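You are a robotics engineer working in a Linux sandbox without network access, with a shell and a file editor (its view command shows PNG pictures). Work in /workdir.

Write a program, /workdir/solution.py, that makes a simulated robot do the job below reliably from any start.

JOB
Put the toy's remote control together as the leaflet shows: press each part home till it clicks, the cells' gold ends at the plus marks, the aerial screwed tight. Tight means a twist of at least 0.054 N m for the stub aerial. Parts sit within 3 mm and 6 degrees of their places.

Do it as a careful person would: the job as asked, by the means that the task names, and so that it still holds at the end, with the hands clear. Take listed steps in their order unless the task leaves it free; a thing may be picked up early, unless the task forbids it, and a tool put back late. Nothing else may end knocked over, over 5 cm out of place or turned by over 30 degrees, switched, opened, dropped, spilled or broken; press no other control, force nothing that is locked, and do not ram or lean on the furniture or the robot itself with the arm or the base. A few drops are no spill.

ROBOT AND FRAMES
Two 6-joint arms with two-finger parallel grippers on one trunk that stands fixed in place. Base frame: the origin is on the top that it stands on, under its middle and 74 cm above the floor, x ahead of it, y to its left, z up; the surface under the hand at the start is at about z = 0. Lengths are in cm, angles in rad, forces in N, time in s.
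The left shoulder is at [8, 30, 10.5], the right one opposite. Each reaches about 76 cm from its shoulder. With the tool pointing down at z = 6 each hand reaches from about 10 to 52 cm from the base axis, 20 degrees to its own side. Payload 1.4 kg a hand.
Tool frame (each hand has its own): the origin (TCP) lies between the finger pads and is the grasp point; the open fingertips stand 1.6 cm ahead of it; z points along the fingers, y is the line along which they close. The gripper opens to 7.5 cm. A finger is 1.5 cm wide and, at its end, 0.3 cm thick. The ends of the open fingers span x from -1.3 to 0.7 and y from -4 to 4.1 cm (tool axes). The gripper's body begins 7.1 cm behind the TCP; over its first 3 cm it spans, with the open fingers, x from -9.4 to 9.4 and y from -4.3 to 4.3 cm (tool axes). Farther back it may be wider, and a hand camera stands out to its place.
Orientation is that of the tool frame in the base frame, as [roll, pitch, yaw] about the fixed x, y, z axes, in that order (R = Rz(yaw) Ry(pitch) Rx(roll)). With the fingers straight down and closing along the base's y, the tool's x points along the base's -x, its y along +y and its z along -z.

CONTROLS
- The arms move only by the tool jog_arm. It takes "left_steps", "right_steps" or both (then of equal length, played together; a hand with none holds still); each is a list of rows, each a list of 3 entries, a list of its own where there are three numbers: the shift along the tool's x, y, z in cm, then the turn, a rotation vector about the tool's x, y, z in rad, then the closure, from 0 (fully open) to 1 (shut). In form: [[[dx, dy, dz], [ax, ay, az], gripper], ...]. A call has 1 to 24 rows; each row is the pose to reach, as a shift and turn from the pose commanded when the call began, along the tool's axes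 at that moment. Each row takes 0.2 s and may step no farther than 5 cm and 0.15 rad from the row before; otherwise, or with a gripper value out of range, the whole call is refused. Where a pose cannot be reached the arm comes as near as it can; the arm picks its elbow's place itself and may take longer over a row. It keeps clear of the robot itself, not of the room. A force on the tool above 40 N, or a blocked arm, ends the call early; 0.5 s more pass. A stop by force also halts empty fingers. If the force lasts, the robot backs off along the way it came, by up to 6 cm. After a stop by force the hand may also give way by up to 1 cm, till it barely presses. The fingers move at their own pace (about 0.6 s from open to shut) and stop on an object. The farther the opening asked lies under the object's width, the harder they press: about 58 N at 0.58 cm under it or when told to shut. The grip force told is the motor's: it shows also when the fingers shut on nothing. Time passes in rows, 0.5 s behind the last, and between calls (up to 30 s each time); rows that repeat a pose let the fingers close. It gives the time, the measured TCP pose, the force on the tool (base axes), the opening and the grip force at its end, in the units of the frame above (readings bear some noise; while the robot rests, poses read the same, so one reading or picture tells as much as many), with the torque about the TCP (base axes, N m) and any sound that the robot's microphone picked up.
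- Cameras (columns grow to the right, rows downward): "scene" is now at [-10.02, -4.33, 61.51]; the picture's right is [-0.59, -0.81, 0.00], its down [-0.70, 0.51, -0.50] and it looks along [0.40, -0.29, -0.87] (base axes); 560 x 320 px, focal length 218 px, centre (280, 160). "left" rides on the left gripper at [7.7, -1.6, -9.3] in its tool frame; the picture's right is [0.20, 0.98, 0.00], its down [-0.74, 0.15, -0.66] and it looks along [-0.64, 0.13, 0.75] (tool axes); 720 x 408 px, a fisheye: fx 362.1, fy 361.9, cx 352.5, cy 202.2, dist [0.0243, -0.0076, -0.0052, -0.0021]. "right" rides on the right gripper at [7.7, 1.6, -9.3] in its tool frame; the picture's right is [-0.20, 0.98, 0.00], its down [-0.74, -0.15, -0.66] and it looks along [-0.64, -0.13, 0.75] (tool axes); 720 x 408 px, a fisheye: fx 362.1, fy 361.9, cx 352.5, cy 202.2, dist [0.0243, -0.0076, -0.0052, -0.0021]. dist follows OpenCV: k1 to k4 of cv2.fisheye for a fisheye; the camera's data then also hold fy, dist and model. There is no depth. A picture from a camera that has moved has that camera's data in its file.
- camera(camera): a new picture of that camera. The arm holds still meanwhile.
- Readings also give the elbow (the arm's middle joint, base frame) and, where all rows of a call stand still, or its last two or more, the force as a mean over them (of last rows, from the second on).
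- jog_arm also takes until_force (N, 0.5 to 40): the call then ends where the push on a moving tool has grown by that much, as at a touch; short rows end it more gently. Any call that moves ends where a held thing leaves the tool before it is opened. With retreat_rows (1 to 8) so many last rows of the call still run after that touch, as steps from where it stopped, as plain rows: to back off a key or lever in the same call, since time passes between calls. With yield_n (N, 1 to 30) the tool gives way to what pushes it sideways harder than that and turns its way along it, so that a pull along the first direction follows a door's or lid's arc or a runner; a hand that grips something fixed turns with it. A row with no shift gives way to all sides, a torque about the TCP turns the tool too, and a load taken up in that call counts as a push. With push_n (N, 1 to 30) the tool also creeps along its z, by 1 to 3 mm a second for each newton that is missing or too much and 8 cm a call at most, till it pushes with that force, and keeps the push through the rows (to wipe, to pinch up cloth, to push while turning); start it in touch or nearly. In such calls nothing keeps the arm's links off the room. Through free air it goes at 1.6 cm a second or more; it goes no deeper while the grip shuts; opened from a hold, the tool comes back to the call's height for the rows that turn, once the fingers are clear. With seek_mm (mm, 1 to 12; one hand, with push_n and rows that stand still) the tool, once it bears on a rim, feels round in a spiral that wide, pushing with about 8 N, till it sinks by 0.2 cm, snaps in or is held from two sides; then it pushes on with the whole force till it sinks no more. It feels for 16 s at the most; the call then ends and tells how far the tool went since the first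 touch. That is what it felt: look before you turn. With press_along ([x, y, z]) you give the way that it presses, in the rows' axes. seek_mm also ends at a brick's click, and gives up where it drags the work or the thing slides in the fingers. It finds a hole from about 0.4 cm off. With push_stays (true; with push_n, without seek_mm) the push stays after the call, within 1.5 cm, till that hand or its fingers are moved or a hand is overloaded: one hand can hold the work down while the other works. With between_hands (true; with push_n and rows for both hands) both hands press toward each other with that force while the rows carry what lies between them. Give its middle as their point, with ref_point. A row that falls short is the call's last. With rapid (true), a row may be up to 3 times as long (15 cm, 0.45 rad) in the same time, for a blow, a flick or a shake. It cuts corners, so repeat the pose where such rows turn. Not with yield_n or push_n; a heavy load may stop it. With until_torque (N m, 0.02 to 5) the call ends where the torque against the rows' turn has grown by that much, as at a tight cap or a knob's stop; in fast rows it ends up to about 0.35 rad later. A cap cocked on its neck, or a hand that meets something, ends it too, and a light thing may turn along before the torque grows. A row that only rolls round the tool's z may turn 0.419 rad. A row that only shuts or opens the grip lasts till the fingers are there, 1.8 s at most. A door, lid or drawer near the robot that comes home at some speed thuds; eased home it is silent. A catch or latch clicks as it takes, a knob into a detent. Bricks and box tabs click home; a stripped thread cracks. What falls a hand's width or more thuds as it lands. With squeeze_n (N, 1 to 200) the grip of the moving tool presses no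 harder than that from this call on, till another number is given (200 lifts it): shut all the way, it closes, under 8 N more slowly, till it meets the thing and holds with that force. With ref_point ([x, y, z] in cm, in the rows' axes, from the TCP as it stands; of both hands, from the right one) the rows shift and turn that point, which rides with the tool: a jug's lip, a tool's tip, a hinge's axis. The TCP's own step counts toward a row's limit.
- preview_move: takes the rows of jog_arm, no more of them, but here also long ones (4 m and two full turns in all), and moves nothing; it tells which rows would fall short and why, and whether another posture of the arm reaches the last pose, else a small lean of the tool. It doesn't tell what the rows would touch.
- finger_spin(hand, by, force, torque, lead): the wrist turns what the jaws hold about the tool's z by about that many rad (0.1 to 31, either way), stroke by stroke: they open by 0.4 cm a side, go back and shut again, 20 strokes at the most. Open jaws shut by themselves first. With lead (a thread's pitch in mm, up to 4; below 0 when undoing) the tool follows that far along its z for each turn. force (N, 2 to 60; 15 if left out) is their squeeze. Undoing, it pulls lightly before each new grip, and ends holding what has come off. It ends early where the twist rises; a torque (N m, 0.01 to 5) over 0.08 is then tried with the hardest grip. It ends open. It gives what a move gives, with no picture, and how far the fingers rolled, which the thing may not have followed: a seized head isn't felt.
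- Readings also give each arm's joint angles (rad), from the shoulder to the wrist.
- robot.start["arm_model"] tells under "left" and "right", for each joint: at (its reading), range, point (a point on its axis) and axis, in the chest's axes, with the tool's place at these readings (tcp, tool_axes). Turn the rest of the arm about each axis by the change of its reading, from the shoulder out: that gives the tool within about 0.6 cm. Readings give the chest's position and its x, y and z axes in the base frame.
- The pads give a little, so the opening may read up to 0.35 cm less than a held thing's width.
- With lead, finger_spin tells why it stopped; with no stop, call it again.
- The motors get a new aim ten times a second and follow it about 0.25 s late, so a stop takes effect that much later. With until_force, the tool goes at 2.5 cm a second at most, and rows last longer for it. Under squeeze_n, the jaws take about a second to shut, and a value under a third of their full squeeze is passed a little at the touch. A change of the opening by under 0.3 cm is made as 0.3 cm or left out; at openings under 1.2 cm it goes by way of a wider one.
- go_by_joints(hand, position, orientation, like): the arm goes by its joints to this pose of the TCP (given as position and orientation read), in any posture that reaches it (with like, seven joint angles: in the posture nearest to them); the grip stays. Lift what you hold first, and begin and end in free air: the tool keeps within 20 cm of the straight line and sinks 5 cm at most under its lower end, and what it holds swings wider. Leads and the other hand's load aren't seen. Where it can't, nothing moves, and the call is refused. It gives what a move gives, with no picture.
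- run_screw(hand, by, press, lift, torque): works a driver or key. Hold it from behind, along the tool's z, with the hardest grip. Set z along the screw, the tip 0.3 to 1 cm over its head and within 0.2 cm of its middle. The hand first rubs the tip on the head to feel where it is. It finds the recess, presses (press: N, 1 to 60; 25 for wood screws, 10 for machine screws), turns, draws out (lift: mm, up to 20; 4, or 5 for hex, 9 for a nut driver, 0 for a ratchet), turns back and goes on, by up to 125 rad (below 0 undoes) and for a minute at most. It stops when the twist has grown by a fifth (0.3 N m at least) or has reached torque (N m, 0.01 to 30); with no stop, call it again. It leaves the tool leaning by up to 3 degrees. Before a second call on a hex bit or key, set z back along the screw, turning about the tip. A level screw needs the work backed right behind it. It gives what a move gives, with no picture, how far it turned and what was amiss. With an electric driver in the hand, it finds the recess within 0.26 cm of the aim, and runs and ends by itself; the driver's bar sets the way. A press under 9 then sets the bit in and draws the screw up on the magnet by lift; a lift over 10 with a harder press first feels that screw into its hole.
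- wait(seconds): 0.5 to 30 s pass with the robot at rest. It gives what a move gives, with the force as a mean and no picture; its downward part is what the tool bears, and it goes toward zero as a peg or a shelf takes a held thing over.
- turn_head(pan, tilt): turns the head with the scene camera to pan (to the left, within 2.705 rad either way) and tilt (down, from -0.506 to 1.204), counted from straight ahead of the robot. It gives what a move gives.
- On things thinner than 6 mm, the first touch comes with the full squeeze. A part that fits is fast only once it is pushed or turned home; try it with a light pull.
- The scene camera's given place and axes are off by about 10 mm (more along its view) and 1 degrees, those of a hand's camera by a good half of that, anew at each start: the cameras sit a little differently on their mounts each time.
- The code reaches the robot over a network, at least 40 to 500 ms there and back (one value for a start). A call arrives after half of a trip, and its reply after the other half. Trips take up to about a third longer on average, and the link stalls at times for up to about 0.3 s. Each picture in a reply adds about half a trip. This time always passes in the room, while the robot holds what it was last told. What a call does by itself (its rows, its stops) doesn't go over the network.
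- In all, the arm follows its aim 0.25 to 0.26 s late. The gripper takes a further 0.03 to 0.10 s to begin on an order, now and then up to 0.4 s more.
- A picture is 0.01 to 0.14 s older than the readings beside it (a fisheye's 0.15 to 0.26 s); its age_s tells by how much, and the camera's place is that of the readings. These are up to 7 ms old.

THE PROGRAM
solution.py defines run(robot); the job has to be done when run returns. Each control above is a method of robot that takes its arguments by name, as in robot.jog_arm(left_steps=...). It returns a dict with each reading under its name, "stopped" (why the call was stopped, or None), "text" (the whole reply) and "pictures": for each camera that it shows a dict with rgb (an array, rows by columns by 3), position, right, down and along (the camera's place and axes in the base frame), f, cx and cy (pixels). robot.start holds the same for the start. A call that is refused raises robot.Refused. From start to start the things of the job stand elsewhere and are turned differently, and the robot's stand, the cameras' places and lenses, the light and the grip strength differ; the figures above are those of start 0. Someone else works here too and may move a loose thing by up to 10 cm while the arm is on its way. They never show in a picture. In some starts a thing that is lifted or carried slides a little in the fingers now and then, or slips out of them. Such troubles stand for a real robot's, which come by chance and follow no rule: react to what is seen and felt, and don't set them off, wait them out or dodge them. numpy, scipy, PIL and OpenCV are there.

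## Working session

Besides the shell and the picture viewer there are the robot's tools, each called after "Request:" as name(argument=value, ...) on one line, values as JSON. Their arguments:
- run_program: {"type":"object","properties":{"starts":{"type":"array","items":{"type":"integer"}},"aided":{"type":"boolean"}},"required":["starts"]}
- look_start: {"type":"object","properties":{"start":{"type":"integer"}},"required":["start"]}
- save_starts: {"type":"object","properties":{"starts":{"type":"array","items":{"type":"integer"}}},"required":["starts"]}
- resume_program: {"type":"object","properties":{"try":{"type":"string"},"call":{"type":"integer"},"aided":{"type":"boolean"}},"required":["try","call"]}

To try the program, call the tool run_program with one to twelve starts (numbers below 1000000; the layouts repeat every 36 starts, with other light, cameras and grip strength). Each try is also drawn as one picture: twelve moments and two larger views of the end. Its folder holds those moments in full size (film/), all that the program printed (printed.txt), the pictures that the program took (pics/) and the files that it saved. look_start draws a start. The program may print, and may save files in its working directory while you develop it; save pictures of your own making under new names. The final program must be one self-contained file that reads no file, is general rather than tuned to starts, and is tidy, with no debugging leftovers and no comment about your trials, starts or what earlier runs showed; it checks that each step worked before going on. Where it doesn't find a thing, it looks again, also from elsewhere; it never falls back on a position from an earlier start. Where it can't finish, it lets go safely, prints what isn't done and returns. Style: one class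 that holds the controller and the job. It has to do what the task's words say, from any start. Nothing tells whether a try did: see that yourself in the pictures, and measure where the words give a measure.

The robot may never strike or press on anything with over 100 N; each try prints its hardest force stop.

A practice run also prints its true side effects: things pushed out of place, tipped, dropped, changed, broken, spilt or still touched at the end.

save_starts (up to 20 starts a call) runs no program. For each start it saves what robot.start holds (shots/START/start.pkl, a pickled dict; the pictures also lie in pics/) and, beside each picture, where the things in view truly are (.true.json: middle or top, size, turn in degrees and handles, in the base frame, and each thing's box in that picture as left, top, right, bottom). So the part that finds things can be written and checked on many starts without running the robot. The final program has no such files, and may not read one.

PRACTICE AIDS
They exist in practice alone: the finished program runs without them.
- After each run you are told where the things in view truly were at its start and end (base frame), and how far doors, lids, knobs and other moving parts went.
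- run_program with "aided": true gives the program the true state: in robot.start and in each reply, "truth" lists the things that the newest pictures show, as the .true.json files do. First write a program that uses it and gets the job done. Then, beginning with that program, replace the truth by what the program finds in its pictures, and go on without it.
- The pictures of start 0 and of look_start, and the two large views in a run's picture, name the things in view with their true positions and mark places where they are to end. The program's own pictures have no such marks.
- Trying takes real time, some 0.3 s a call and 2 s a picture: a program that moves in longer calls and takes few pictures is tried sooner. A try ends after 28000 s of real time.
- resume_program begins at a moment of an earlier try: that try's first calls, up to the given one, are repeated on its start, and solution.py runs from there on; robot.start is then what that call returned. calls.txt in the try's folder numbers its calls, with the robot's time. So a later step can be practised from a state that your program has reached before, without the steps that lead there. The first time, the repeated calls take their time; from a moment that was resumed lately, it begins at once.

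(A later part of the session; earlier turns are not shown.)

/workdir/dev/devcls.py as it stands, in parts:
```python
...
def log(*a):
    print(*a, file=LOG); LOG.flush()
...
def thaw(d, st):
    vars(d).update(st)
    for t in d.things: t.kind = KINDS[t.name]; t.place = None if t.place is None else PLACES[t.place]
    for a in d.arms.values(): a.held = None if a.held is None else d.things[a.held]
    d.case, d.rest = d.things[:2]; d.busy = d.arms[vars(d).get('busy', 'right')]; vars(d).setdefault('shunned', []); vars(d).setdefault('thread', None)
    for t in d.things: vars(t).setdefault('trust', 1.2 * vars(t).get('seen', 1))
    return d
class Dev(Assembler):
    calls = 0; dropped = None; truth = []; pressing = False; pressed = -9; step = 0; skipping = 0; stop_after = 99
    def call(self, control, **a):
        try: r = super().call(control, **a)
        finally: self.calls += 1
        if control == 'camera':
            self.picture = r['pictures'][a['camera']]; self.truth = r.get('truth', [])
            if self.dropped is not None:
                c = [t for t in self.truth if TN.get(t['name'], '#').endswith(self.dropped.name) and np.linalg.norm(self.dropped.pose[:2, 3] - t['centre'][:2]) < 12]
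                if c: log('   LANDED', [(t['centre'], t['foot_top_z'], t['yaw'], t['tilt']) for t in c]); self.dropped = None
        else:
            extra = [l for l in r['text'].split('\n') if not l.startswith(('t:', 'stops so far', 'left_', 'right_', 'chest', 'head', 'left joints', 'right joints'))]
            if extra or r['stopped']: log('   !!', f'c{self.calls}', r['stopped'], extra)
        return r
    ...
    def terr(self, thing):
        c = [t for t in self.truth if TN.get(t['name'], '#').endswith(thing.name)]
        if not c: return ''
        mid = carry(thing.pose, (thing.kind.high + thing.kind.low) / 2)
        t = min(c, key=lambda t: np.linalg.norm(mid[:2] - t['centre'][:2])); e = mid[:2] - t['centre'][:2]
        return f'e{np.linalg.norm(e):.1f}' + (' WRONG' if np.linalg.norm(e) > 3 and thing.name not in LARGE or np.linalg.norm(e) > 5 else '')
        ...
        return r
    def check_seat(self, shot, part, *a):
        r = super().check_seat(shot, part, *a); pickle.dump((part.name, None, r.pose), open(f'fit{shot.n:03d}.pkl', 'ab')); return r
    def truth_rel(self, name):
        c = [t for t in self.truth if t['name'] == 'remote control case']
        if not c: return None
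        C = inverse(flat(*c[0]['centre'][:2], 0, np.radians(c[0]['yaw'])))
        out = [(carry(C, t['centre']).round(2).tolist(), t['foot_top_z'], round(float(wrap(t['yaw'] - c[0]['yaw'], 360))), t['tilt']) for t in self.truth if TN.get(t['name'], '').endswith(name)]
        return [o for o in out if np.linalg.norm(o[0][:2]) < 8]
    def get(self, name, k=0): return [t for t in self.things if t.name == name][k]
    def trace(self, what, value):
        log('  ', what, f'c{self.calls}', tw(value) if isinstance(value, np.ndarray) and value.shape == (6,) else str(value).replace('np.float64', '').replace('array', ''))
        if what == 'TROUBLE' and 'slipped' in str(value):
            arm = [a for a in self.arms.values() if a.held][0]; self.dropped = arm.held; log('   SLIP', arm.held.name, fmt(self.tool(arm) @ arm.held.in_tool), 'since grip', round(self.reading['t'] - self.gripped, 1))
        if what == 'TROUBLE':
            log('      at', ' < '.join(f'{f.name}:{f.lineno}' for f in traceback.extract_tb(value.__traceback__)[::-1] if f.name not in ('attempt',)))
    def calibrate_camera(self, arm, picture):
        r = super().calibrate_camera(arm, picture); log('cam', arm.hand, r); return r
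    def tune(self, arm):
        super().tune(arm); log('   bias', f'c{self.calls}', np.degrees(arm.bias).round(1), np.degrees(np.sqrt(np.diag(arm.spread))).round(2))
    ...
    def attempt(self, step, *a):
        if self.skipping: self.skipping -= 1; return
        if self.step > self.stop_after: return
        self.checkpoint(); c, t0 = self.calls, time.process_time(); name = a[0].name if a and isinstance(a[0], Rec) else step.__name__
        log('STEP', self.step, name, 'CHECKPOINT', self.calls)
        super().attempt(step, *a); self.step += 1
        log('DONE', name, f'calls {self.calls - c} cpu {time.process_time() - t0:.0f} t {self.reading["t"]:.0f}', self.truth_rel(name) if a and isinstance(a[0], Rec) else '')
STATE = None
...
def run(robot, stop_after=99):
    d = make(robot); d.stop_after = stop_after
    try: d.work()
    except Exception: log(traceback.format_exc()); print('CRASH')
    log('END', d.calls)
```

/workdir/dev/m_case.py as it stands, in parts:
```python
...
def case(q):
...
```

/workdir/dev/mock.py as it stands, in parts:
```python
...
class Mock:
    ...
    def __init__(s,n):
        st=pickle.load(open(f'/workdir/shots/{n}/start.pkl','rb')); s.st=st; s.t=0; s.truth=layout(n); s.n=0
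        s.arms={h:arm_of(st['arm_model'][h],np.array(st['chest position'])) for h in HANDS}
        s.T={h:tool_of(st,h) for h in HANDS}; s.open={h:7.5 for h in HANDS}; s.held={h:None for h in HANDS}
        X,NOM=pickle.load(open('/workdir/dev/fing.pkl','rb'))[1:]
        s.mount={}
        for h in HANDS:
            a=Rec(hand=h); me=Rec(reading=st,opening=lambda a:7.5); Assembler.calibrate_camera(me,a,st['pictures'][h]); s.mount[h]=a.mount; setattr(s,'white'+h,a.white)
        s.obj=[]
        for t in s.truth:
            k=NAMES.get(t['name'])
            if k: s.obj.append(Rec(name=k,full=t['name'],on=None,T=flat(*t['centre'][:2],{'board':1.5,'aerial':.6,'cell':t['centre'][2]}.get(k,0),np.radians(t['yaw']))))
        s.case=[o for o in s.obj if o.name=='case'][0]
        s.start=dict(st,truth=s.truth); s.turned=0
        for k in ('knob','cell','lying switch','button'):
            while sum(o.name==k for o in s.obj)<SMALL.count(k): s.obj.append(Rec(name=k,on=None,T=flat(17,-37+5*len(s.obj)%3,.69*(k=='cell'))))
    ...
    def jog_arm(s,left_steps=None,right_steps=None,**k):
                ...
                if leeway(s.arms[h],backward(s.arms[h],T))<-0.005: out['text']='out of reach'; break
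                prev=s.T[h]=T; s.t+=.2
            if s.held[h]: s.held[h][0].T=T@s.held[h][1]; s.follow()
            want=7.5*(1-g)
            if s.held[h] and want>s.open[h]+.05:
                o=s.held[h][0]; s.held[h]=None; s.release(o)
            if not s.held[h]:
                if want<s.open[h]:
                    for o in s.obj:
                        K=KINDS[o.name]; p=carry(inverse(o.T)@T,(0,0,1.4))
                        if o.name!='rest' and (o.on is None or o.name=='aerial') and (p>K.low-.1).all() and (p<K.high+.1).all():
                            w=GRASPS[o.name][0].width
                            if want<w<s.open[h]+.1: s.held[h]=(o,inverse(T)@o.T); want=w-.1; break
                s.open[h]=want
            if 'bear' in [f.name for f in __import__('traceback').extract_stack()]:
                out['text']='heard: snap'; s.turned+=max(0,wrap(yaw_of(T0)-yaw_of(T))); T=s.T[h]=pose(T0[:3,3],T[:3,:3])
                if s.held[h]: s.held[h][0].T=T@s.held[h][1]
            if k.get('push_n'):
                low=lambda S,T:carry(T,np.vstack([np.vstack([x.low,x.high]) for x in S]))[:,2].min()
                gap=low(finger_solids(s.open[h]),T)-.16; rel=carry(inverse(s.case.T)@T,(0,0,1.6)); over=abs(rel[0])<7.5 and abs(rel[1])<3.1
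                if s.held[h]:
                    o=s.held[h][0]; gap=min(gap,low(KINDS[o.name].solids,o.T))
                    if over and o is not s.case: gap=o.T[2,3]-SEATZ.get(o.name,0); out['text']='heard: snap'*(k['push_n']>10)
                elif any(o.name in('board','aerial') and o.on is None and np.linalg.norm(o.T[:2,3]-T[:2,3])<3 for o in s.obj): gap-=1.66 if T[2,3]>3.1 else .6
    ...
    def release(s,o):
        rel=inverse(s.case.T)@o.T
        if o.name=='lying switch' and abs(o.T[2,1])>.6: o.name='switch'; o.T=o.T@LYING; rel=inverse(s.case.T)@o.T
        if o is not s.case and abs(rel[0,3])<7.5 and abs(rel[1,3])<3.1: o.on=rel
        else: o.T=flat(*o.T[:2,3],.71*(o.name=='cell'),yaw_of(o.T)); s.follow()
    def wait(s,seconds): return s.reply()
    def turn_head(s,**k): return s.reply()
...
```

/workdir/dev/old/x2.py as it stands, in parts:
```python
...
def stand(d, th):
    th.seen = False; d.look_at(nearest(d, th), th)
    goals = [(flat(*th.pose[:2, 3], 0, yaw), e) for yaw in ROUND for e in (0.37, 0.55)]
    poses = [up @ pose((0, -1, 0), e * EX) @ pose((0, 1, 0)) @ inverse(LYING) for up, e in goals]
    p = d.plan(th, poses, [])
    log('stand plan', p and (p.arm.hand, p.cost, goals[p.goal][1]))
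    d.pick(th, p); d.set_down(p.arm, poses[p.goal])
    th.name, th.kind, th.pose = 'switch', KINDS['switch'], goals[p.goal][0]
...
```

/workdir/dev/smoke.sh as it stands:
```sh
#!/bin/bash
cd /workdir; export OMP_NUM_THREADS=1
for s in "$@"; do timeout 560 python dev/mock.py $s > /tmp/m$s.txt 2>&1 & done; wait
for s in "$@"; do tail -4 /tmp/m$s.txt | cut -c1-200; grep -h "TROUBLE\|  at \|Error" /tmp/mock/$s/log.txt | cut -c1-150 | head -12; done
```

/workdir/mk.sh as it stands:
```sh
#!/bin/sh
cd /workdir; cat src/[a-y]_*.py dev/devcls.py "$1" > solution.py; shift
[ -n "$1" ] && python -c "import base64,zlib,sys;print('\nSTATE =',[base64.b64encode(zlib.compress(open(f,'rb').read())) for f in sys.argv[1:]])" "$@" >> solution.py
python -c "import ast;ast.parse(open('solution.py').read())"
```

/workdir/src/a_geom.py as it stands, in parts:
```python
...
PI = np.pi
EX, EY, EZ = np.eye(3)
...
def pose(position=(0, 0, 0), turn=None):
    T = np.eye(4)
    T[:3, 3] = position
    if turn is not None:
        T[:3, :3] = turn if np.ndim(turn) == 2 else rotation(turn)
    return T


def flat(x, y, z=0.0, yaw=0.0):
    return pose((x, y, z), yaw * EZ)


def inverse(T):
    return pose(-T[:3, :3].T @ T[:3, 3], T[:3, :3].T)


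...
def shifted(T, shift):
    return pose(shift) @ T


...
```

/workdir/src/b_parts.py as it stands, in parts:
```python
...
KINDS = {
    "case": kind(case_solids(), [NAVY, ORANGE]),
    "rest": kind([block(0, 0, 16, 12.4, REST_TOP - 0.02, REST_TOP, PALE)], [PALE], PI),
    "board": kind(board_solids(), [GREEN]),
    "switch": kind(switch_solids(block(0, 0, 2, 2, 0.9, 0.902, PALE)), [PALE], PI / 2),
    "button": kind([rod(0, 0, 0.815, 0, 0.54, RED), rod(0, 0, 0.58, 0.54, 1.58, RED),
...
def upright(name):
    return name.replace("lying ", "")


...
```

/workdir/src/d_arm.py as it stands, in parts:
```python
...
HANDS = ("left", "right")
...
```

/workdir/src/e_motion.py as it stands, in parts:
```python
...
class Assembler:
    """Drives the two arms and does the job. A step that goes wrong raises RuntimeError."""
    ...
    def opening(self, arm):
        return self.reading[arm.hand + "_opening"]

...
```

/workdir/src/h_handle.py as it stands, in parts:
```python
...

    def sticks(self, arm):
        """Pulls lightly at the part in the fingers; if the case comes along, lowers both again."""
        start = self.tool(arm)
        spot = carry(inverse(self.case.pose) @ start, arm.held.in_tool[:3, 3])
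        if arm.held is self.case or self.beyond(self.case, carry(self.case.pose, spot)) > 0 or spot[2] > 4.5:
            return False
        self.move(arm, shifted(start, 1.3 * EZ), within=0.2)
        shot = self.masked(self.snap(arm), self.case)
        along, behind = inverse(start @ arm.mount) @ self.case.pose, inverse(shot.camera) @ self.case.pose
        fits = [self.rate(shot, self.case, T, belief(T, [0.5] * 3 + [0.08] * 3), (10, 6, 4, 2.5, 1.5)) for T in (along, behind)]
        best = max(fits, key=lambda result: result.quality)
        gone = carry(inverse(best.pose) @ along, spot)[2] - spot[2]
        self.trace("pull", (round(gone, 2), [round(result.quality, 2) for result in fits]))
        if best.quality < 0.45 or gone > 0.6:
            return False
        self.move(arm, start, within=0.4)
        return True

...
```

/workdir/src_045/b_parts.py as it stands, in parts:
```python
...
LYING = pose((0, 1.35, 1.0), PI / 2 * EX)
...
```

```bash
cd /workdir; cat src/i_find.py src/j_job.py; sed -n 60,221p src/b_parts.py
```

```text
    # ------------------------------------------------------------ finding things

    def photograph_room(self):
        shots = []
        for pan in (0, 0.8, -0.8):
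            self.call("turn_head", pan=pan, tilt=1.05)
            picture = self.call("camera", camera="scene")["pictures"]["scene"]
            shots.append(develop(picture, table_colour(picture), camera_of(picture)))
            shots[-1].hidden = self.blocked(shots[-1], [])
        return shots

    def calibrate_head(self, shots):
        """Corrects the place of the head's camera by the things that the hands have found."""
        middle = flat(25, 0)
        solids = sum([moved(inverse(middle) @ t.pose, t.kind.solids) for t in self.things if t.pose is not None], [])
        given = inverse(shots[0].camera) @ middle
        _, guess = search(shots[0], solids, [NAVY, ORANGE, PALE], given, lattice(np.eye(3), (4, 4, 0), (8, 8, 0)), count=3000)
        fitted = fit([(shots[0], solids, [])], guess, belief(given, [2, 2, 1.5, 0.02, 0.02, 0.02]), (5, 4, 3, 2, 1.5)).pose
        for shot in shots:
            shot.camera = shot.camera @ given @ inverse(fitted)

    def map_room(self, shots):
        """Finds the leaflet and the table's edges; there are walls at two of these and a neighbour's table at the third."""
        views = np.array([ground_view(shot) for shot in shots])
        bare = views.sum(0) / np.maximum((views != 0).sum(0), 1)
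        table, (depth, width) = table_frame(bare)
        inside = (abs(carry(inverse(table), GROUND)[..., :2]) < (depth, width)).all(-1)
        leaflet = leaflet_frame(bare * inside, yaw_of(table))
        self.room = [(leaflet, (0, -21, -9), (19, 21, 6)), (leaflet, (2.5, -21, -9), (16, 21, 27)),
                     (table, (depth, -200, -9), (200, 200, 99)), (table, (-200, -200, -9), (200, -width, 99)),
                     (table, (-200, width + 5, -9), (200, 200, 28)), (table, (-200, width, -9), (200, 200, -1)),
                     (table, (-200, -200, -9), (-depth, 200, -1))]

    def nearest_arms(self, point):
        return sorted(self.arms.values(), key=lambda arm: np.linalg.norm(arm.points[0, :2] - point[:2]))

    def scan(self, shot, wanted):
        """Takes from a picture the large things that are known already, and the wanted ones that it shows."""
        view = inverse(shot.camera)
        for thing in self.things:
            if thing.pose is None or thing.holder or thing.seated is not None:
                continue
            middle = carry(view, thing.pose[:3, 3])
            twin = any(t.name == thing.name for t in wanted)
            if (thing.name in LARGE or twin) and np.linalg.norm(middle) < 50 and look_up(shot, project(shot.lens, middle))[2]:
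                self.locate(shot, thing, 3.0)
        for thing in wanted:
            if thing.pose is None:
                self.locate(shot, thing, anywhere=True)

    def search_table(self, wanted):
        """Looks over the table with the hands' cameras, bit by bit, till the wanted things are found."""
        reach = np.min([np.linalg.norm(GROUND - arm.points[0] * (1, 1, 0), axis=2) for arm in self.arms.values()], 0)
        worth = ((box_gaps(self.room + self.stand, GROUND - 1.5 * EZ) > 0) & (reach > 7) & (reach < 56)) * np.exp(
            -(np.linalg.norm(GROUND - (25, -5, 0), axis=2) / 45) ** 2)
        for distance, heading in ((33, 0.0), (27, 0.9), (23, -0.9)):
            unseen = worth * self.random.uniform(0.8, 1.2, worth.shape)
            heading += self.random.uniform(-0.5, 0.5) * min(len(self.shunned), 2)
            for _ in range(16):
                if all(thing.pose is not None for thing in wanted):
                    return
                density = cv2.GaussianBlur(unseen, (0, 0), 6) * (unseen > 0)
                if density.max() < 0.04:
                    break
                point = GROUND.reshape(-1, 3)[density.argmax()]
                unseen[np.linalg.norm(GROUND - point, axis=2) < 5] = 0
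                arm = self.nearest_arms(point)[0]
                if self.aim(arm, point, distance=distance, heading=heading):
                    shot = self.snap(arm)
                    self.scan(shot, wanted)
                    shot.hidden |= self.blocked(shot, self.room[:2])
                    clear = (ground_view(shot) != 0) & (np.linalg.norm(GROUND - shot.camera[:3, 3], axis=2) < distance + 11)
                    unseen[cv2.erode(clear.astype(np.uint8), np.ones((5, 5), np.uint8)) > 0] = 0
        missing = [thing.name for thing in wanted if thing.pose is None]
        if missing:
            raise RuntimeError("not found: " + ", ".join(missing))

    def tumble(self, thing):
        """Allows that a part lies in another way than it did."""
        if thing.place is not None:
            thing.seated, thing.tumbled, thing.trust = None, True, 0.0

    def find(self, thing):
        """Looks at a thing from close by; if it isn't there, looks from elsewhere and then over the whole table."""
        for _ in range(2):
            if thing.pose is None:
                self.search_table([thing])
            near, far = self.nearest_arms(thing.pose[:2, 3])
            for arm, view in ((near, {}), (near, dict(distance=28, heading=1.0)), (far, dict(distance=26)),
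                              (near, dict(distance=28, heading=-1.0))):
                if self.look_at(arm, thing, **view):
                    thing.tumbled = False
                    return
                self.tumble(thing)
            thing.pose = thing.group = None
        raise RuntimeError(f"the {thing.name} is lost")

    def tune(self, arm):
        """Looks at a large thing from several postures, which tells how far the joints' readings are off."""
        sightings = 0
        for thing in sorted(self.things[:len(LARGE)], key=lambda t: abs(np.linalg.norm(t.pose[:2, 3] - arm.points[0, :2]) - 28)
                            + 8 * (t is self.rest)):
            for heading, lean, distance in ((0, (0, 0.1), 27), (1.3, (0.3, 0.3), 27), (-1.3, (-0.3, -0.1), 27),
                                            (0, (0, 0.5), 30), (0.4, (0, -0.1), 25)):
                sightings += self.look_at(arm, thing, distance=distance, heading=heading, lean=lean) is not None
            if sightings >= 4:
                arm.caution = 0.0
                return
        raise RuntimeError(f"the {arm.hand} hand's camera shows too little")

    def survey(self):
        """Maps the room and finds the large things, by which the cameras and the arms are calibrated."""
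        shots = self.photograph_room()
        self.map_room(shots)
        for arm in self.arms.values():
            self.rise(arm, 16 - self.tool(arm)[2, 3])
        self.search_table(self.things[:len(LARGE)])
        for arm in self.arms.values():
            if arm.caution:
                self.tune(arm)
        self.calibrate_head(shots)
        self.map_room(shots)

    def take_stock(self):
        """Finds the small parts. One that stays hidden is looked for again when its turn comes."""
        if len(self.shunned) < 2:
            self.search_table(self.things)
        for thing in self.things:
            if (thing.pose is None or thing.trust < SURE) and (len(self.shunned) < 2 or thing.name == "aerial"):
                self.find(thing)

    # ------------------------------------------------------------ the job

    def station_costs(self, poses):
        """How awkward the work would be with the case at each of the poses."""
        spots = [(x, y, 2.0, yaw) for x, y in ((4.1, BOARD_ROW), (-4.1, BOARD_ROW), (2.8, CELL_ROW), (-2.8, CELL_ROW))
                 for yaw in (0, PI)]
        spots += [(STUD, BOARD_ROW, 3.4, yaw) for yaw in np.arange(-1.8, 1.9, 0.45)]
        tools = (poses[:, None] @ np.array([flat(x, y) @ grasp(0, z, yaw) for x, y, z, yaw in spots])).reshape(-1, 4, 4)
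        costs = np.array([self.awkwardness(arm, tools, 2.5, self.remote()).reshape(len(poses), -1) for arm in self.arms.values()])
        parts = np.minimum(costs[..., 0:8:2], costs[..., 1:8:2])
        turning = (costs[..., 8:] < 1.3).sum(2).max(0)
        return (np.minimum(parts.min(0), 6).sum(1) + 0.3 * np.minimum(parts.max(0), 3).sum(1)
                + 0.6 * np.maximum(6 - turning, 0) ** 1.5)

    def settle_case(self, patience):
        """Moves the case to where both hands can work on it, unless it lies about as well where it is."""
        self.find(self.case)
        spots = []
        for poses in self.free_spots(self.case):
            if len(spots) < 9 and all(np.linalg.norm(poses[0][:2, 3] - other[0][:2, 3]) > 3.5 for other in spots):
                spots.append(poses)
        poses = np.vstack([self.case.pose[None]] + spots)
        costs = self.station_costs(poses)
        self.trace("station", (costs[0], costs.min(), poses[costs.argmin()][:2, 3], yaw_of(poses[costs.argmin()])))
        if costs[0] > costs.min() + patience:
            better = costs < costs.min() + patience / 2
            plan = self.fetch(self.case, poses[better], self.remote(), extra=2 * costs[better])
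            self.set_down(plan.arm, poses[better][plan.goal])
            self.find(self.case)

    def seats(self, place):
        """The poses in which a part may sit on a place; a cell's gold end belongs at the plus mark."""
        if place.name != "cell":
            return [place.pose @ flat(0, 0, 0, yaw) for yaw in np.arange(0, 2 * PI - 0.01, KINDS[place.name].period or PI / 6)]
        plus = self.plus[int(place.pose[0, 3] < 0)]
        if abs(plus) < 0.3:
            raise RuntimeError("the plus mark can't be made out")
        return [place.pose @ flat(0, 0, 0, PI * (plus < 0))]

    def demands(self, place):
        """The goals for a part that is to go on a place, what lies in the fingers' way there, and how tool poses suit."""
        sweeps = {hand: self.sweep(arm) for hand, arm in self.arms.items() if place.name == "aerial"}

        def suits(arm, tools):
            yaws = np.arctan2(*-(inverse(self.case.pose) @ tools)[:, 1::-1, 0].T)
            if sweeps:
                first, last = sweeps[arm.hand]
                return abs(yaws - first) + 3 * (2.4 - first + last)
            blind = (place.name == "face cover") & ((inverse(self.case.pose) @ tools @ arm.mount)[:, 1, 3] > BOARD_ROW)
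            return np.where(place.free | (abs(np.sin(yaws)) < 0.3), 6.0 * blind, np.inf)

        tilt = pose(place.pose[:3, 3], place.tilt * EX) @ pose(-place.pose[:3, 3])
        return Rec(tilt=tilt, goals=self.case.pose @ tilt @ self.seats(place), suits=suits,
                   skip=[t for t in self.remote() if t.name != "aerial"])

    def stand_up(self, part, demands):
        """Tips a part that lies on its side over the edge of its foot till it falls upright."""
        standing = new_thing(upright(part.name))
        onward = self.place_costs(standing, demands.goals, demands.skip, demands.suits).min(0)
        onward += [hold.cost for hold in GRASPS[standing.name]]
        spots = []
        for poses in self.free_spots(part, part.pose[:2, 3])[:1] + self.free_spots(part):
            if len(spots) < 5 and all(np.linalg.norm(poses[0][:2, 3] - other[0][:2, 3]) > 5 for other in spots):
                spots.append(poses)
        poses, ways = np.vstack(spots), len(part.kind.tipped)
        further = (self.place_costs(standing, poses, [part]) + onward).min((1, 2))
        goals = (poses[:, None] @ part.kind.tipped).reshape(-1, 4, 4)
        plan = self.fetch(part, goals, extra=np.repeat(np.minimum(further, 5), ways))
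        self.set_down(plan.arm, goals[plan.goal])
        reshape(part, standing.name)
        part.pose = poses[plan.goal // ways]
        self.find(part)
        if part.name != standing.name:
            raise RuntimeError(f"the {standing.name} has fallen over again")

    def bring(self, part, place):
        """Takes a part to its place and puts it on its pins."""
        self.find(part)
        demands = self.demands(place)
        if part.name != place.name:
            self.stand_up(part, demands)
        plan = self.fetch(part, demands.goals, demands.skip, demands.suits)
        arm, seat = plan.arm, self.seats(place)[plan.goal]
        part.in_tool = part.anchor = part.in_tool @ inverse(demands.tilt @ seat) @ seat
        self.approach(arm, place, seat)
        (self.lay_on if place.entered is None else self.insert)(arm, place, seat)
        if part.name == "aerial":
            arm.held = part.holder = None
            part.seated = seat
            return
        self.let_go(arm, 0.45 if place.pose[1, 3] < 0 else 0.7)
        part.fast = self.clicked
        part.seated = seat if part.fast or place.spot is None else shifted(seat, 0.4 * EZ)
        self.rise(arm, 4.5)
        self.sight(self.snap(arm), self.case)

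    def sits(self, part, seat):
        """Tells whether a picture shows the part in its seat."""
        shot = self.snap(self.busy)
        self.sight(shot, self.case)
        T = inverse(shot.camera) @ self.case.pose @ seat
        found = self.rate(shot, part, T, belief(T, (0.1, 0.1, 0.05, 0.02, 0.02, 0.02)), (10, 6, 4, 2.5, 1.5), self.remote_in(shot))
        self.trace("seat", (part.name, round(found.quality, 2), round(found.score, 2), offset(T, found.pose)))
        return found.merit > 0.9 and np.linalg.norm(offset(T, found.pose)[:2]) < 0.25

    def fasten(self, part, place):
        """Makes a part that lies on its place sit home; if it won't, it is taken for loose again."""
        seat = max(self.seats(place), key=lambda seat: np.sum(seat[:3, :3] * part.seated[:3, :3]))
        skip = [t for t in self.remote() if t is part or t.name not in ("aerial", "knob", "switch")]
        low = place.spot is None or self.clicked or self.push_home(place, skip)
        part.fast = self.clicked or part.stuck or low and self.sits(part, seat)
        if part.fast:
            part.seated = seat
            return
        part.pushes += 1
        if part.pushes % 2 == 0:
            self.tumble(part)
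        raise RuntimeError(f"the {part.name} does not sit home")

    def tighten(self, part, place):
        """Screws down the aerial, which sits on its stud."""
        if self.thread is None:
            self.thread = Rec(left=THREAD - 0.6, twists=[])
            part.seated, part.fast = shifted(place.pose, -0.2 * EZ), True
            self.put(self.case, self.case.pose)
        arm = self.busy
        if arm.closure < 1:
            arm = max(self.arms.values(), key=lambda a: np.subtract(*self.sweep(a)))
            over = [within_reach(arm, shifted(self.on_stud(self.sweep(arm)[0]), height * EZ)) for height in (8.5, 4)]
            self.set_opening(arm, 3.2)
            self.travel(arm, over[0])
            self.sight(self.snap(arm), self.case)
            self.move(arm, over[1])
            self.regrip(arm)
        self.run_down(arm)
        part.seated[2, 3] = 2.63
        twist = self.screw_tight(arm)
        self.set_opening(arm, 2.0)
        self.rise(arm, 2)
        self.set_opening(arm, 3.2)
        self.rise(arm, 7)
        if twist < 1.2 * TIGHT:
            raise RuntimeError("the aerial is not tight")

    def fit_part(self, place):
        part = next((t for t in self.things if t.place is place), None)
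        if part is None:
            spare = [t for t in self.things if t.place is None and upright(t.name) == place.name]
            part = min(spare, key=lambda t: np.inf if t.pose is None else self.beyond(self.case, t.pose[:2, 3]))
            part.place = place
        if part.seated is None:
            if self.shunned:
                self.tumble(part)
            if len(self.shunned) in (4, 8) and part.pose is not None and self.beyond(self.case, part.pose[:2, 3]) > 2:
                self.settle_case(0.5)
            self.bring(part, place)
        if part.name == "aerial":
            self.tighten(part, place)
        elif not part.fast:
            self.fasten(part, place)

    def free_hands(self):
        """Puts down what a hand still holds, and lifts the hands."""
        for arm in self.arms.values():
            part = arm.held
            if part is not None and self.empty(arm):
                self.let_go(arm, 2.5)
                self.put(part, flat(*part.pose[:2, 3], part.kind.stand, yaw_of(part.pose)))
                part.trust = 0.0
            elif part is not None and self.sticks(arm):
                self.leave_stuck(arm)
            elif part is not None:
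                self.rise(arm, 3)
                self.put_aside(arm)
            elif 0.2 < self.opening(arm) and arm.closure == 1:
                self.set_opening(arm, self.opening(arm) + 0.7)
            if self.tool(arm)[2, 3] < 12:
                self.rise(arm, 13 - self.tool(arm)[2, 3])

    def put_aside(self, arm):
        part = arm.held
        for poses in self.free_spots(part, self.tool(arm)[:2, 3])[::3]:
            costs = self.awkwardness(arm, poses @ inverse(part.in_tool), self.opening(arm) + 1.2, [part])
            if costs.min() < 2:
                return self.set_down(arm, poses[costs.argmin()])
        raise RuntimeError(f"there is no room for the {part.name}")

    def attempt(self, step, *arguments):
        """Does a step; where it goes wrong, frees the hands, looks for the case again and begins anew."""
        self.shunned = []
        for failures in range(12):
            try:
                if failures:
                    self.free_hands()
                    if self.case.trust:
                        self.find(self.case)
                return step(*arguments)
            except TROUBLES as trouble:
                self.trace("TROUBLE", trouble)
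                self.shunned.append((self.busy.hand, self.tool(self.busy)))
                last = trouble
        raise last

    def work(self):
        done = 0
        try:
            for arm in self.arms.values():
                self.attempt(self.calibrate_camera, arm)
            self.attempt(self.survey)
            self.attempt(self.take_stock)
            self.attempt(self.settle_case, 1.5)
            for place in PLACES:
                self.attempt(self.fit_part, place)
                done += 1
        except TROUBLES as trouble:
            print(f"Stopped because {trouble}. Not done: " + ", ".join(place.name for place in PLACES[done:]))
        try:
            self.free_hands()
        except TROUBLES as trouble:
            print(f"The hands are not clear because {trouble}.")


def run(robot):
    Assembler(robot).work()


def face_solids():
    solids = [block(0, 0, 15, 3.8, 0, 1.44, ORANGE), disc(6.83, 0, 0.27, 1.44)]
    solids += [disc(x, 0, 0.62, 1.44) for x in (-4.1, 0, 4.1)]
    for side in (1, -1):
        arrow = side * np.array([(1.51, 0), (1.02, 0.26), (1.02, -0.26)])
        solids += [prism(arrow + (4.1, 0), 1.44, 1.445, DARK), prism(arrow[:, ::-1] - (4.1, 0), 1.44, 1.445, DARK)]
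    return solids


def aerial_solids():
    return [rod(0, 0, 0.666, 0, 1.34, DARK), rod(0, 0, 0.666, 1.34, 1.89, DARK, 0.35), rod(0, 0, 0.317, 1.89, 6.48, DARK, 0.228),
            rod(0, 0, 0.224, 6.48, 6.58, RED, 0.324), rod(0, 0, 0.324, 6.58, 6.95, RED), rod(0, 0, 0.324, 6.95, 7.2, RED, 0.18)]


def cell_solids():
    return moved(pose(turn=PI / 2 * EY), [rod(0, 0, 0.68, -2.5, 0.86, GREEN), rod(0, 0, 0.695, 0.86, 2.5, GOLD)])


def finger_solids(opening):
    """Both fingers in the tool's frame; each ring is z, the far x, the inner y and the outer y."""
    rings = [(1.44, -0.4, -0.02, 0.275), (-1.21, -2.87, 0.08, 0.74), (-6.16, -6.7, 0.39, 2.8)]
    solids = []
    for side in (1, -1):
        loops = [[(x, side * (opening / 2 + y), z) for x, y in ((0.72, inner), (0.72, outer), (far, outer), (far, inner))]
                 for z, far, inner, outer in rings]
        solids += [loft(a, b, DARK) for a, b in zip(loops, loops[1:])]
    return solids


def kind(solids, colours, period=2 * PI, stand=0.0):
    """A kind of part; period is the turn about its z after which it looks the same (0: any), stand its z on the table."""
    low, high = bounds(solids)
    return Rec(solids=solids, colours=colours, period=period, stand=stand, low=low, high=high, middle=(low + high) / 2,
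               lift=max(4.5, high[2] + 1))


KINDS = {
    "case": kind(case_solids(), [NAVY, ORANGE]),
    "rest": kind([block(0, 0, 16, 12.4, REST_TOP - 0.02, REST_TOP, PALE)], [PALE], PI),
    "board": kind(board_solids(), [GREEN]),
    "switch": kind(switch_solids(block(0, 0, 2, 2, 0.9, 0.902, PALE)), [PALE], PI / 2),
    "button": kind([rod(0, 0, 0.815, 0, 0.54, RED), rod(0, 0, 0.58, 0.54, 1.58, RED),
                    rod(0, 0, 0.58, 1.58, 1.8, RED, 0.46)], [RED], 0),
    "module": kind([block(0, 0, 1.3, 2.6, 0, 0.87, SKY)], [SKY], PI),
    "face cover": kind(face_solids(), [ORANGE]),
    "knob": kind([rod(0, 0, 0.75, 0, 0.97, DARK), rod(0, 0, 0.75, 0.97, 1.17, STEEL, 0.61)], [DARK], 0),
    "aerial": kind(aerial_solids(), [DARK], 0),
    "cell": kind(cell_solids(), [GREEN, GOLD], stand=CELL_RADIUS),
    "battery cover": kind([block(0, 0, 15, 2.35, 0, 1.19, NAVY)], [NAVY], PI),
}
KINDS["case"].high[2] = 1.75
SURE = 1.05
LARGE = ["case", "rest", "face cover", "battery cover"]
SMALL = ["board", "aerial", "module", "button"] + 2 * ["cell", "lying switch", "knob"]


def new_thing(name):
    """A thing with its pose in the base frame, in_tool while a hand holds it and seated once it is put in the case.

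    It is fast when it is known to sit home, and stuck when a light pull did not free it. One that has tumbled may lie
    in any way, and one that is astray lies on top of something else. Sightings of one group show it at one and the
    same spot, and trust rates the best of these.
    """
    return Rec(name=name, kind=KINDS[name], pose=None, trust=0.0, group=None, holder=None, in_tool=None, anchor=None,
               place=None, seated=None, fast=False, stuck=False, tumbled=False, astray=False, pushes=0)


def upright(name):
    return name.replace("lying ", "")


def reshape(thing, name, astray=False):
    thing.name, thing.kind, thing.astray = name, KINDS[name], astray


def grasp(x, tip, yaw, pitch=0.0):
    """The tool in a part's frame, with its fingertips at that x and height; at yaw 0 it closes along the part's y."""
    turn = rotation(yaw * EZ) @ rotation(pitch * EY) @ DOWN
    return pose((x, 0, tip + 0.45 * abs(np.sin(pitch))), turn) @ pose((-0.05, 0, -TIP))


def poke(yaw, pitch):
    """The tool with the lowest part of its fingertips at the origin."""
    return pose(turn=rotation(yaw * EZ) @ rotation(pitch * EY) @ DOWN) @ pose((0.5 * np.sign(pitch) - TIP_X, 0, -TIP))


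def grasps(width, spots, tip, yaws=(0, PI), pitches=(0, -0.2, 0.2, -0.4, 0.4, -0.6, 0.6), ground=0.0, spare=1.6):
    """Ways to hold a part; spots are x and cost, ground is the height of what lies under the open fingertips."""
    return [Rec(tool=grasp(x, tip, yaw, pitch), width=width, cost=cost + 3 * abs(pitch), ground=ground, spare=spare, feels=True)
            for x, cost in spots for yaw in yaws for pitch in pitches]


def slanted(hold, slant, opening):
    """A hold leant sideways, so that one fingertip stands that much higher than the other."""
    tips = pose(carry(hold.tool, (0.05, 0, TIP)))
    lift = max(0, hold.ground + 0.05 + 0.6 * abs(slant) - tips[2, 3])
    return shifted(tips @ pose(turn=slant / opening * np.cross(EZ, hold.tool[:3, 1])) @ inverse(tips) @ hold.tool, lift * EZ)


ROUND = np.arange(12) * PI / 6
GRASPS = {
    "case": grasps(6.2, [(0, 0), (2.5, 0.5), (-2.5, 0.5)], 0.3),
    "board": grasps(1.79, [(1.9, 0)], 0.4, ground=0.16, spare=0.75),
    "switch": grasps(2.0, [(0, 0)], 0.28, ROUND[::3]),
    "button": grasps(1.16, [(0, 0)], 0.9, ROUND),
    "module": grasps(2.6, [(0, 0)], 0.28),
    "face cover": grasps(3.8, [(0, 0)], 0.7),
    "knob": grasps(1.5, [(0, 0)], 0.3, ROUND),
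    "aerial": grasps(1.36, [(0, 0)], 0.5, ROUND, (0,)),
    "cell": grasps(1.38, [(0, 0)], -0.2, ground=-CELL_RADIUS),
    "battery cover": grasps(2.35, [(-3, 0)], 0.8, (0,)) + grasps(2.35, [(3, 0)], 0.8, (PI,)),
}


def add_lying(name, roll, spot, width, tip, foot, leans, solids=None):
    """Adds the kind and the holds of a part that has rolled over about its x and lies on its side.

    It is held at the height spot of its own, with the fingertips that high over the table. Set down on the edge of its
    foot at one of the leans, it falls upright.
    """
    solids, rolled = solids or KINDS[name].solids, pose(turn=roll * EX)
    low, high = bounds(moved(rolled, solids))
    lying = shifted(rolled, (0, -(low[1] + high[1]) / 2, -low[2]))
    form = KINDS["lying " + name] = kind(moved(lying, solids), KINDS[name].colours)
    form.tipped = [pose(-foot * EY, lean * EX) @ pose(foot * EY) @ inverse(lying) for lean in leans]
    across = flat(0, carry(lying, spot * EZ)[1], 0, -PI / 2)
    GRASPS["lying " + name] = [Rec(tool=across @ grasp(0, tip, yaw, lean * np.cos(yaw)), width=width, ground=0.0,
                                   cost=abs(lean - 0.6) / 2 + 9 * (lean > 0.6) * (lean - 0.6), spare=1.6, feels=tip < 0.4)
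                               for yaw in (0, PI) for lean in (0.7, 0.6, 0.5, 0.4, 0.2, 0, -0.2, -0.4, -0.6)]


add_lying("switch", PI / 2, 0.5, 2.0, 0.4, 1.0, (0.37, 0.55), switch_solids(block(0, 1.001, 2, 0.002, 0, 0.9, PALE)))
add_lying("knob", PI / 2, 0.55, 1.5, 0.25, 0.75, (0.37, 0.55))
add_lying("button", PI / 2 + 0.22, 1.2, 1.16, 0.15, 0.815, (0.37, 0.55))
add_lying("aerial", PI / 2 + 0.06, 4.6, 0.53, 0.05, 0.666, (0.04,))

PUSHES = (8, 12, 17, 22, 27, 31)
GRIP, THREAD, TIGHT = 55, 8 * PI, 0.054


def place(name, x, y, z, rim, entered, spot=None, gap=0.0, pushes=PUSHES, free=False, tilt=0.0):
    """A part's place in the case.

    Beside its pins it comes to rest rim above it; below entered it is on them. It takes the pushes while it is held.
    Once it is let go, fingertips that are gap apart press it at spot; a part with no such spot does not click. Unless
    it is free, the fingers close across the case, leaning by tilt.
    """
    return Rec(name=name, pose=flat(x, y, z), rim=rim, entered=entered, pushes=pushes, free=free, tilt=tilt, gap=gap,
               spot=None if spot is None else np.add((x, y, z), spot))


PLACES = [place("board", 0, BOARD_ROW, 1.2, 0.57, 0.35, (1.9, 0, 1.08)),
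          *[place("switch", x, BOARD_ROW, 1.36, 0.54, 0.33, (0, 0, 0.9), 1.3) for x in (4.1, -4.1)],
          place("button", 0, BOARD_ROW, 1.36, 0.5, 0.25, pushes=(8,)),
          place("module", -1.9, BOARD_ROW, 1.36, 0.54, 0.33, (0, 0, 0.87), 1.3),
          place("face cover", 0, 1.18, 1.2, 2.2, 0.35, (-1.7, 0, 1.44), 1.3),
          *[place("knob", x, BOARD_ROW, 3.26, 0.8, 0.45, (0, 0, 1.17), free=True) for x in (4.1, -4.1)],
          place("aerial", STUD, BOARD_ROW, 3.0, 0.4, 0.2, pushes=(8,), free=True),
          *[place("cell", x, CELL_ROW, 1.36, 1.0, 0.78, (0, 0, 0.6), 0.7, (), tilt=0.15) for x in (2.81, -2.81)],
          place("battery cover", 0, -1.92, 1.2, 0.7, None, (0, 0, 1.19), pushes=())]
```

```bash
cd /workdir; cat dev/ed.py; python - <<'E'
import re
p='dev/devcls.py'; s=open(p).read()
def rep(a,b):
    global s
    assert a in s,a
    s=s.replace(a,b)
rep("""    def check_seat(self, shot, part, *a):
        r = super().check_seat(shot, part, *a); pickle.dump((part.name, None, r.pose), open(f'fit{shot.n:03d}.pkl', 'ab')); return r
""","""    def sticks(self, arm):
        r = super().sticks(arm); log('   sticks', r, self.truth_rel(arm.held.name)); return r
    def sits(self, part, seat):
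        r = super().sits(part, seat); log('   sits', r, self.truth_rel(part.name)); return r
""")
rep("""    def calibrate_camera(self, arm, picture):
        r = super().calibrate_camera(arm, picture); log('cam', arm.hand, r); return r
""","")
rep("""    for t in d.things: vars(t).setdefault('trust', 1.2 * vars(t).get('seen', 1))
""","""    for t in d.things:
        for k, v in dict(stuck=False, tumbled=False, astray=False, pushes=0).items(): vars(t).setdefault(k, v)
    for a in d.arms.values(): vars(a).setdefault('span', d.opening(a) if a.held else 0)
    if 'fences' not in vars(d):
        d.fences = [(flat(*arm.points[0, :2]), (-3.3, -10, 0), (3.3, 10, 6.4)) for arm in d.arms.values()] + [(T, np.add(low, 0.8), np.subtract(high, 0.8)) for T, low, high in d.stand[:2]]
""")
rep("name = a[0].name if a and isinstance(a[0], Rec) else step.__name__","name = a[0].name if a and hasattr(a[0], 'name') else step.__name__")
rep("self.truth_rel(name) if a and isinstance(a[0], Rec) else '')","self.truth_rel(name) if a and hasattr(a[0], 'name') else '')")
rep("TN.get(t['name'], '#').endswith(self.dropped.name)","TN.get(t['name'], '#').endswith(upright(self.dropped.name))")
rep("TN.get(t['name'], '#').endswith(thing.name)]","TN.get(t['name'], '#').endswith(upright(thing.name))]")
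rep("TN.get(t['name'], '').endswith(name)]","TN.get(t['name'], '').endswith(upright(name))]")
rep("""        try: r = super().call(control, **a)
""","""        if self.calls > self.limit: raise Enough()
        try: r = super().call(control, **a)
""")
rep("class Dev(Assembler):\n    calls = 0;","class Enough(Exception): pass\nclass Dev(Assembler):\n    limit = 1900; calls = 0;")
rep("    except Exception: log(traceback","    except Enough: log('ENOUGH'); print('ENOUGH')\n    except Exception: log(traceback")
rep("""        if what == 'TROUBLE':
            log(""","""        if what == 'TROUBLE' and len(self.shunned) >= 7: raise Enough()
        if what == 'TROUBLE':
            log(""")
open(p,'w').write(s)
p='dev/mock.py'; s=open(p).read()
rep("a=Rec(hand=h); me=Rec(reading=st,opening=lambda a:7.5); Assembler.calibrate_camera(me,a,st['pictures'][h]);","a=Rec(hand=h); me=Rec(reading=st,opening=lambda a:7.5,shunned=[],call=lambda *x,**k:st); Assembler.calibrate_camera(me,a);")
rep("o.name='switch'; o.T=o.T@LYING; rel","o.name='switch'; o.T=o.T@shifted(pose(turn=PI/2*EX),(0,.5*(KINDS['switch'].high[2]),1)); rel")
rep("    def wait(s,seconds)","    def preview_move(s,**k): return dict(stopped=None,text='every row is in reach')\n    def wait(s,seconds)")
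rep("""        for o in s.obj:
            if o.on is not None: o.T=s.case.T@o.on
""","""        if 'sticks' in [f.name for f in __import__('traceback').extract_stack()]:
            for h in HANDS:
                if s.held[h] and s.held[h][0].name=='aerial':
                    if not hasattr(s,'rel'): s.rel=inverse(s.case.T)@s.held[h][0].T; s.rel[2,3]=3.0
                    s.case.T=s.held[h][0].T@inverse(s.rel)
        for o in s.obj:
            if o.on is not None: o.T=s.case.T@o.on
""")
rep("out['text']='heard: snap'; s.turned","out['text']='heard: snap'*(not s.held[h] or s.held[h][0].name not in ('aerial','button')); s.turned")
open(p,'w').write(s)
E
./mk.sh dev/none.py; time dev/smoke.sh 11 3
```

```text
def sub(f,a,b):
    import glob
    f=glob.glob(f'/workdir/src/{f}_*.py')[0] if len(f)==1 else '/workdir/'+f
    s=open(f).read(); assert s.count(a)==1,(f,s.count(a),a); open(f,'w').write(s.replace(a,b))
ENOUGH
mock 11 done in 212 s; robot time 1189
   TROUBLE c313 the button does not go onto its pins
      at insert:1776 < bring:2114 < fit_part:2184
   TROUBLE c437 the button does not go onto its pins
      at insert:1776 < bring:2114 < fit_part:2184
   TROUBLE c559 the button does not go onto its pins
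      at insert:1776 < bring:2114 < fit_part:2184
   TROUBLE c681 the button does not go onto its pins
      at insert:1776 < bring:2114 < fit_part:2184
   TROUBLE c826 the button does not go onto its pins
      at insert:1776 < bring:2114 < fit_part:2184
   TROUBLE c950 the button does not go onto its pins
      at insert:1776 < bring:2114 < fit_part:2184
mock 3 done in 263 s; robot time 981
   TROUBLE c121 not found: knob
      at search_table:1973 < take_stock:2024
   TROUBLE c310 the lying switch has been moved
      at pick:1609 < fetch:1523 < stand_up:2096 < bring:2109 < fit_part:2184
   TROUBLE c638 the aerial does not go onto its pins
      at insert:1776 < bring:2114 < fit_part:2184
real	4m24.071s
user	7m47.117s
sys	0m4.028s
```

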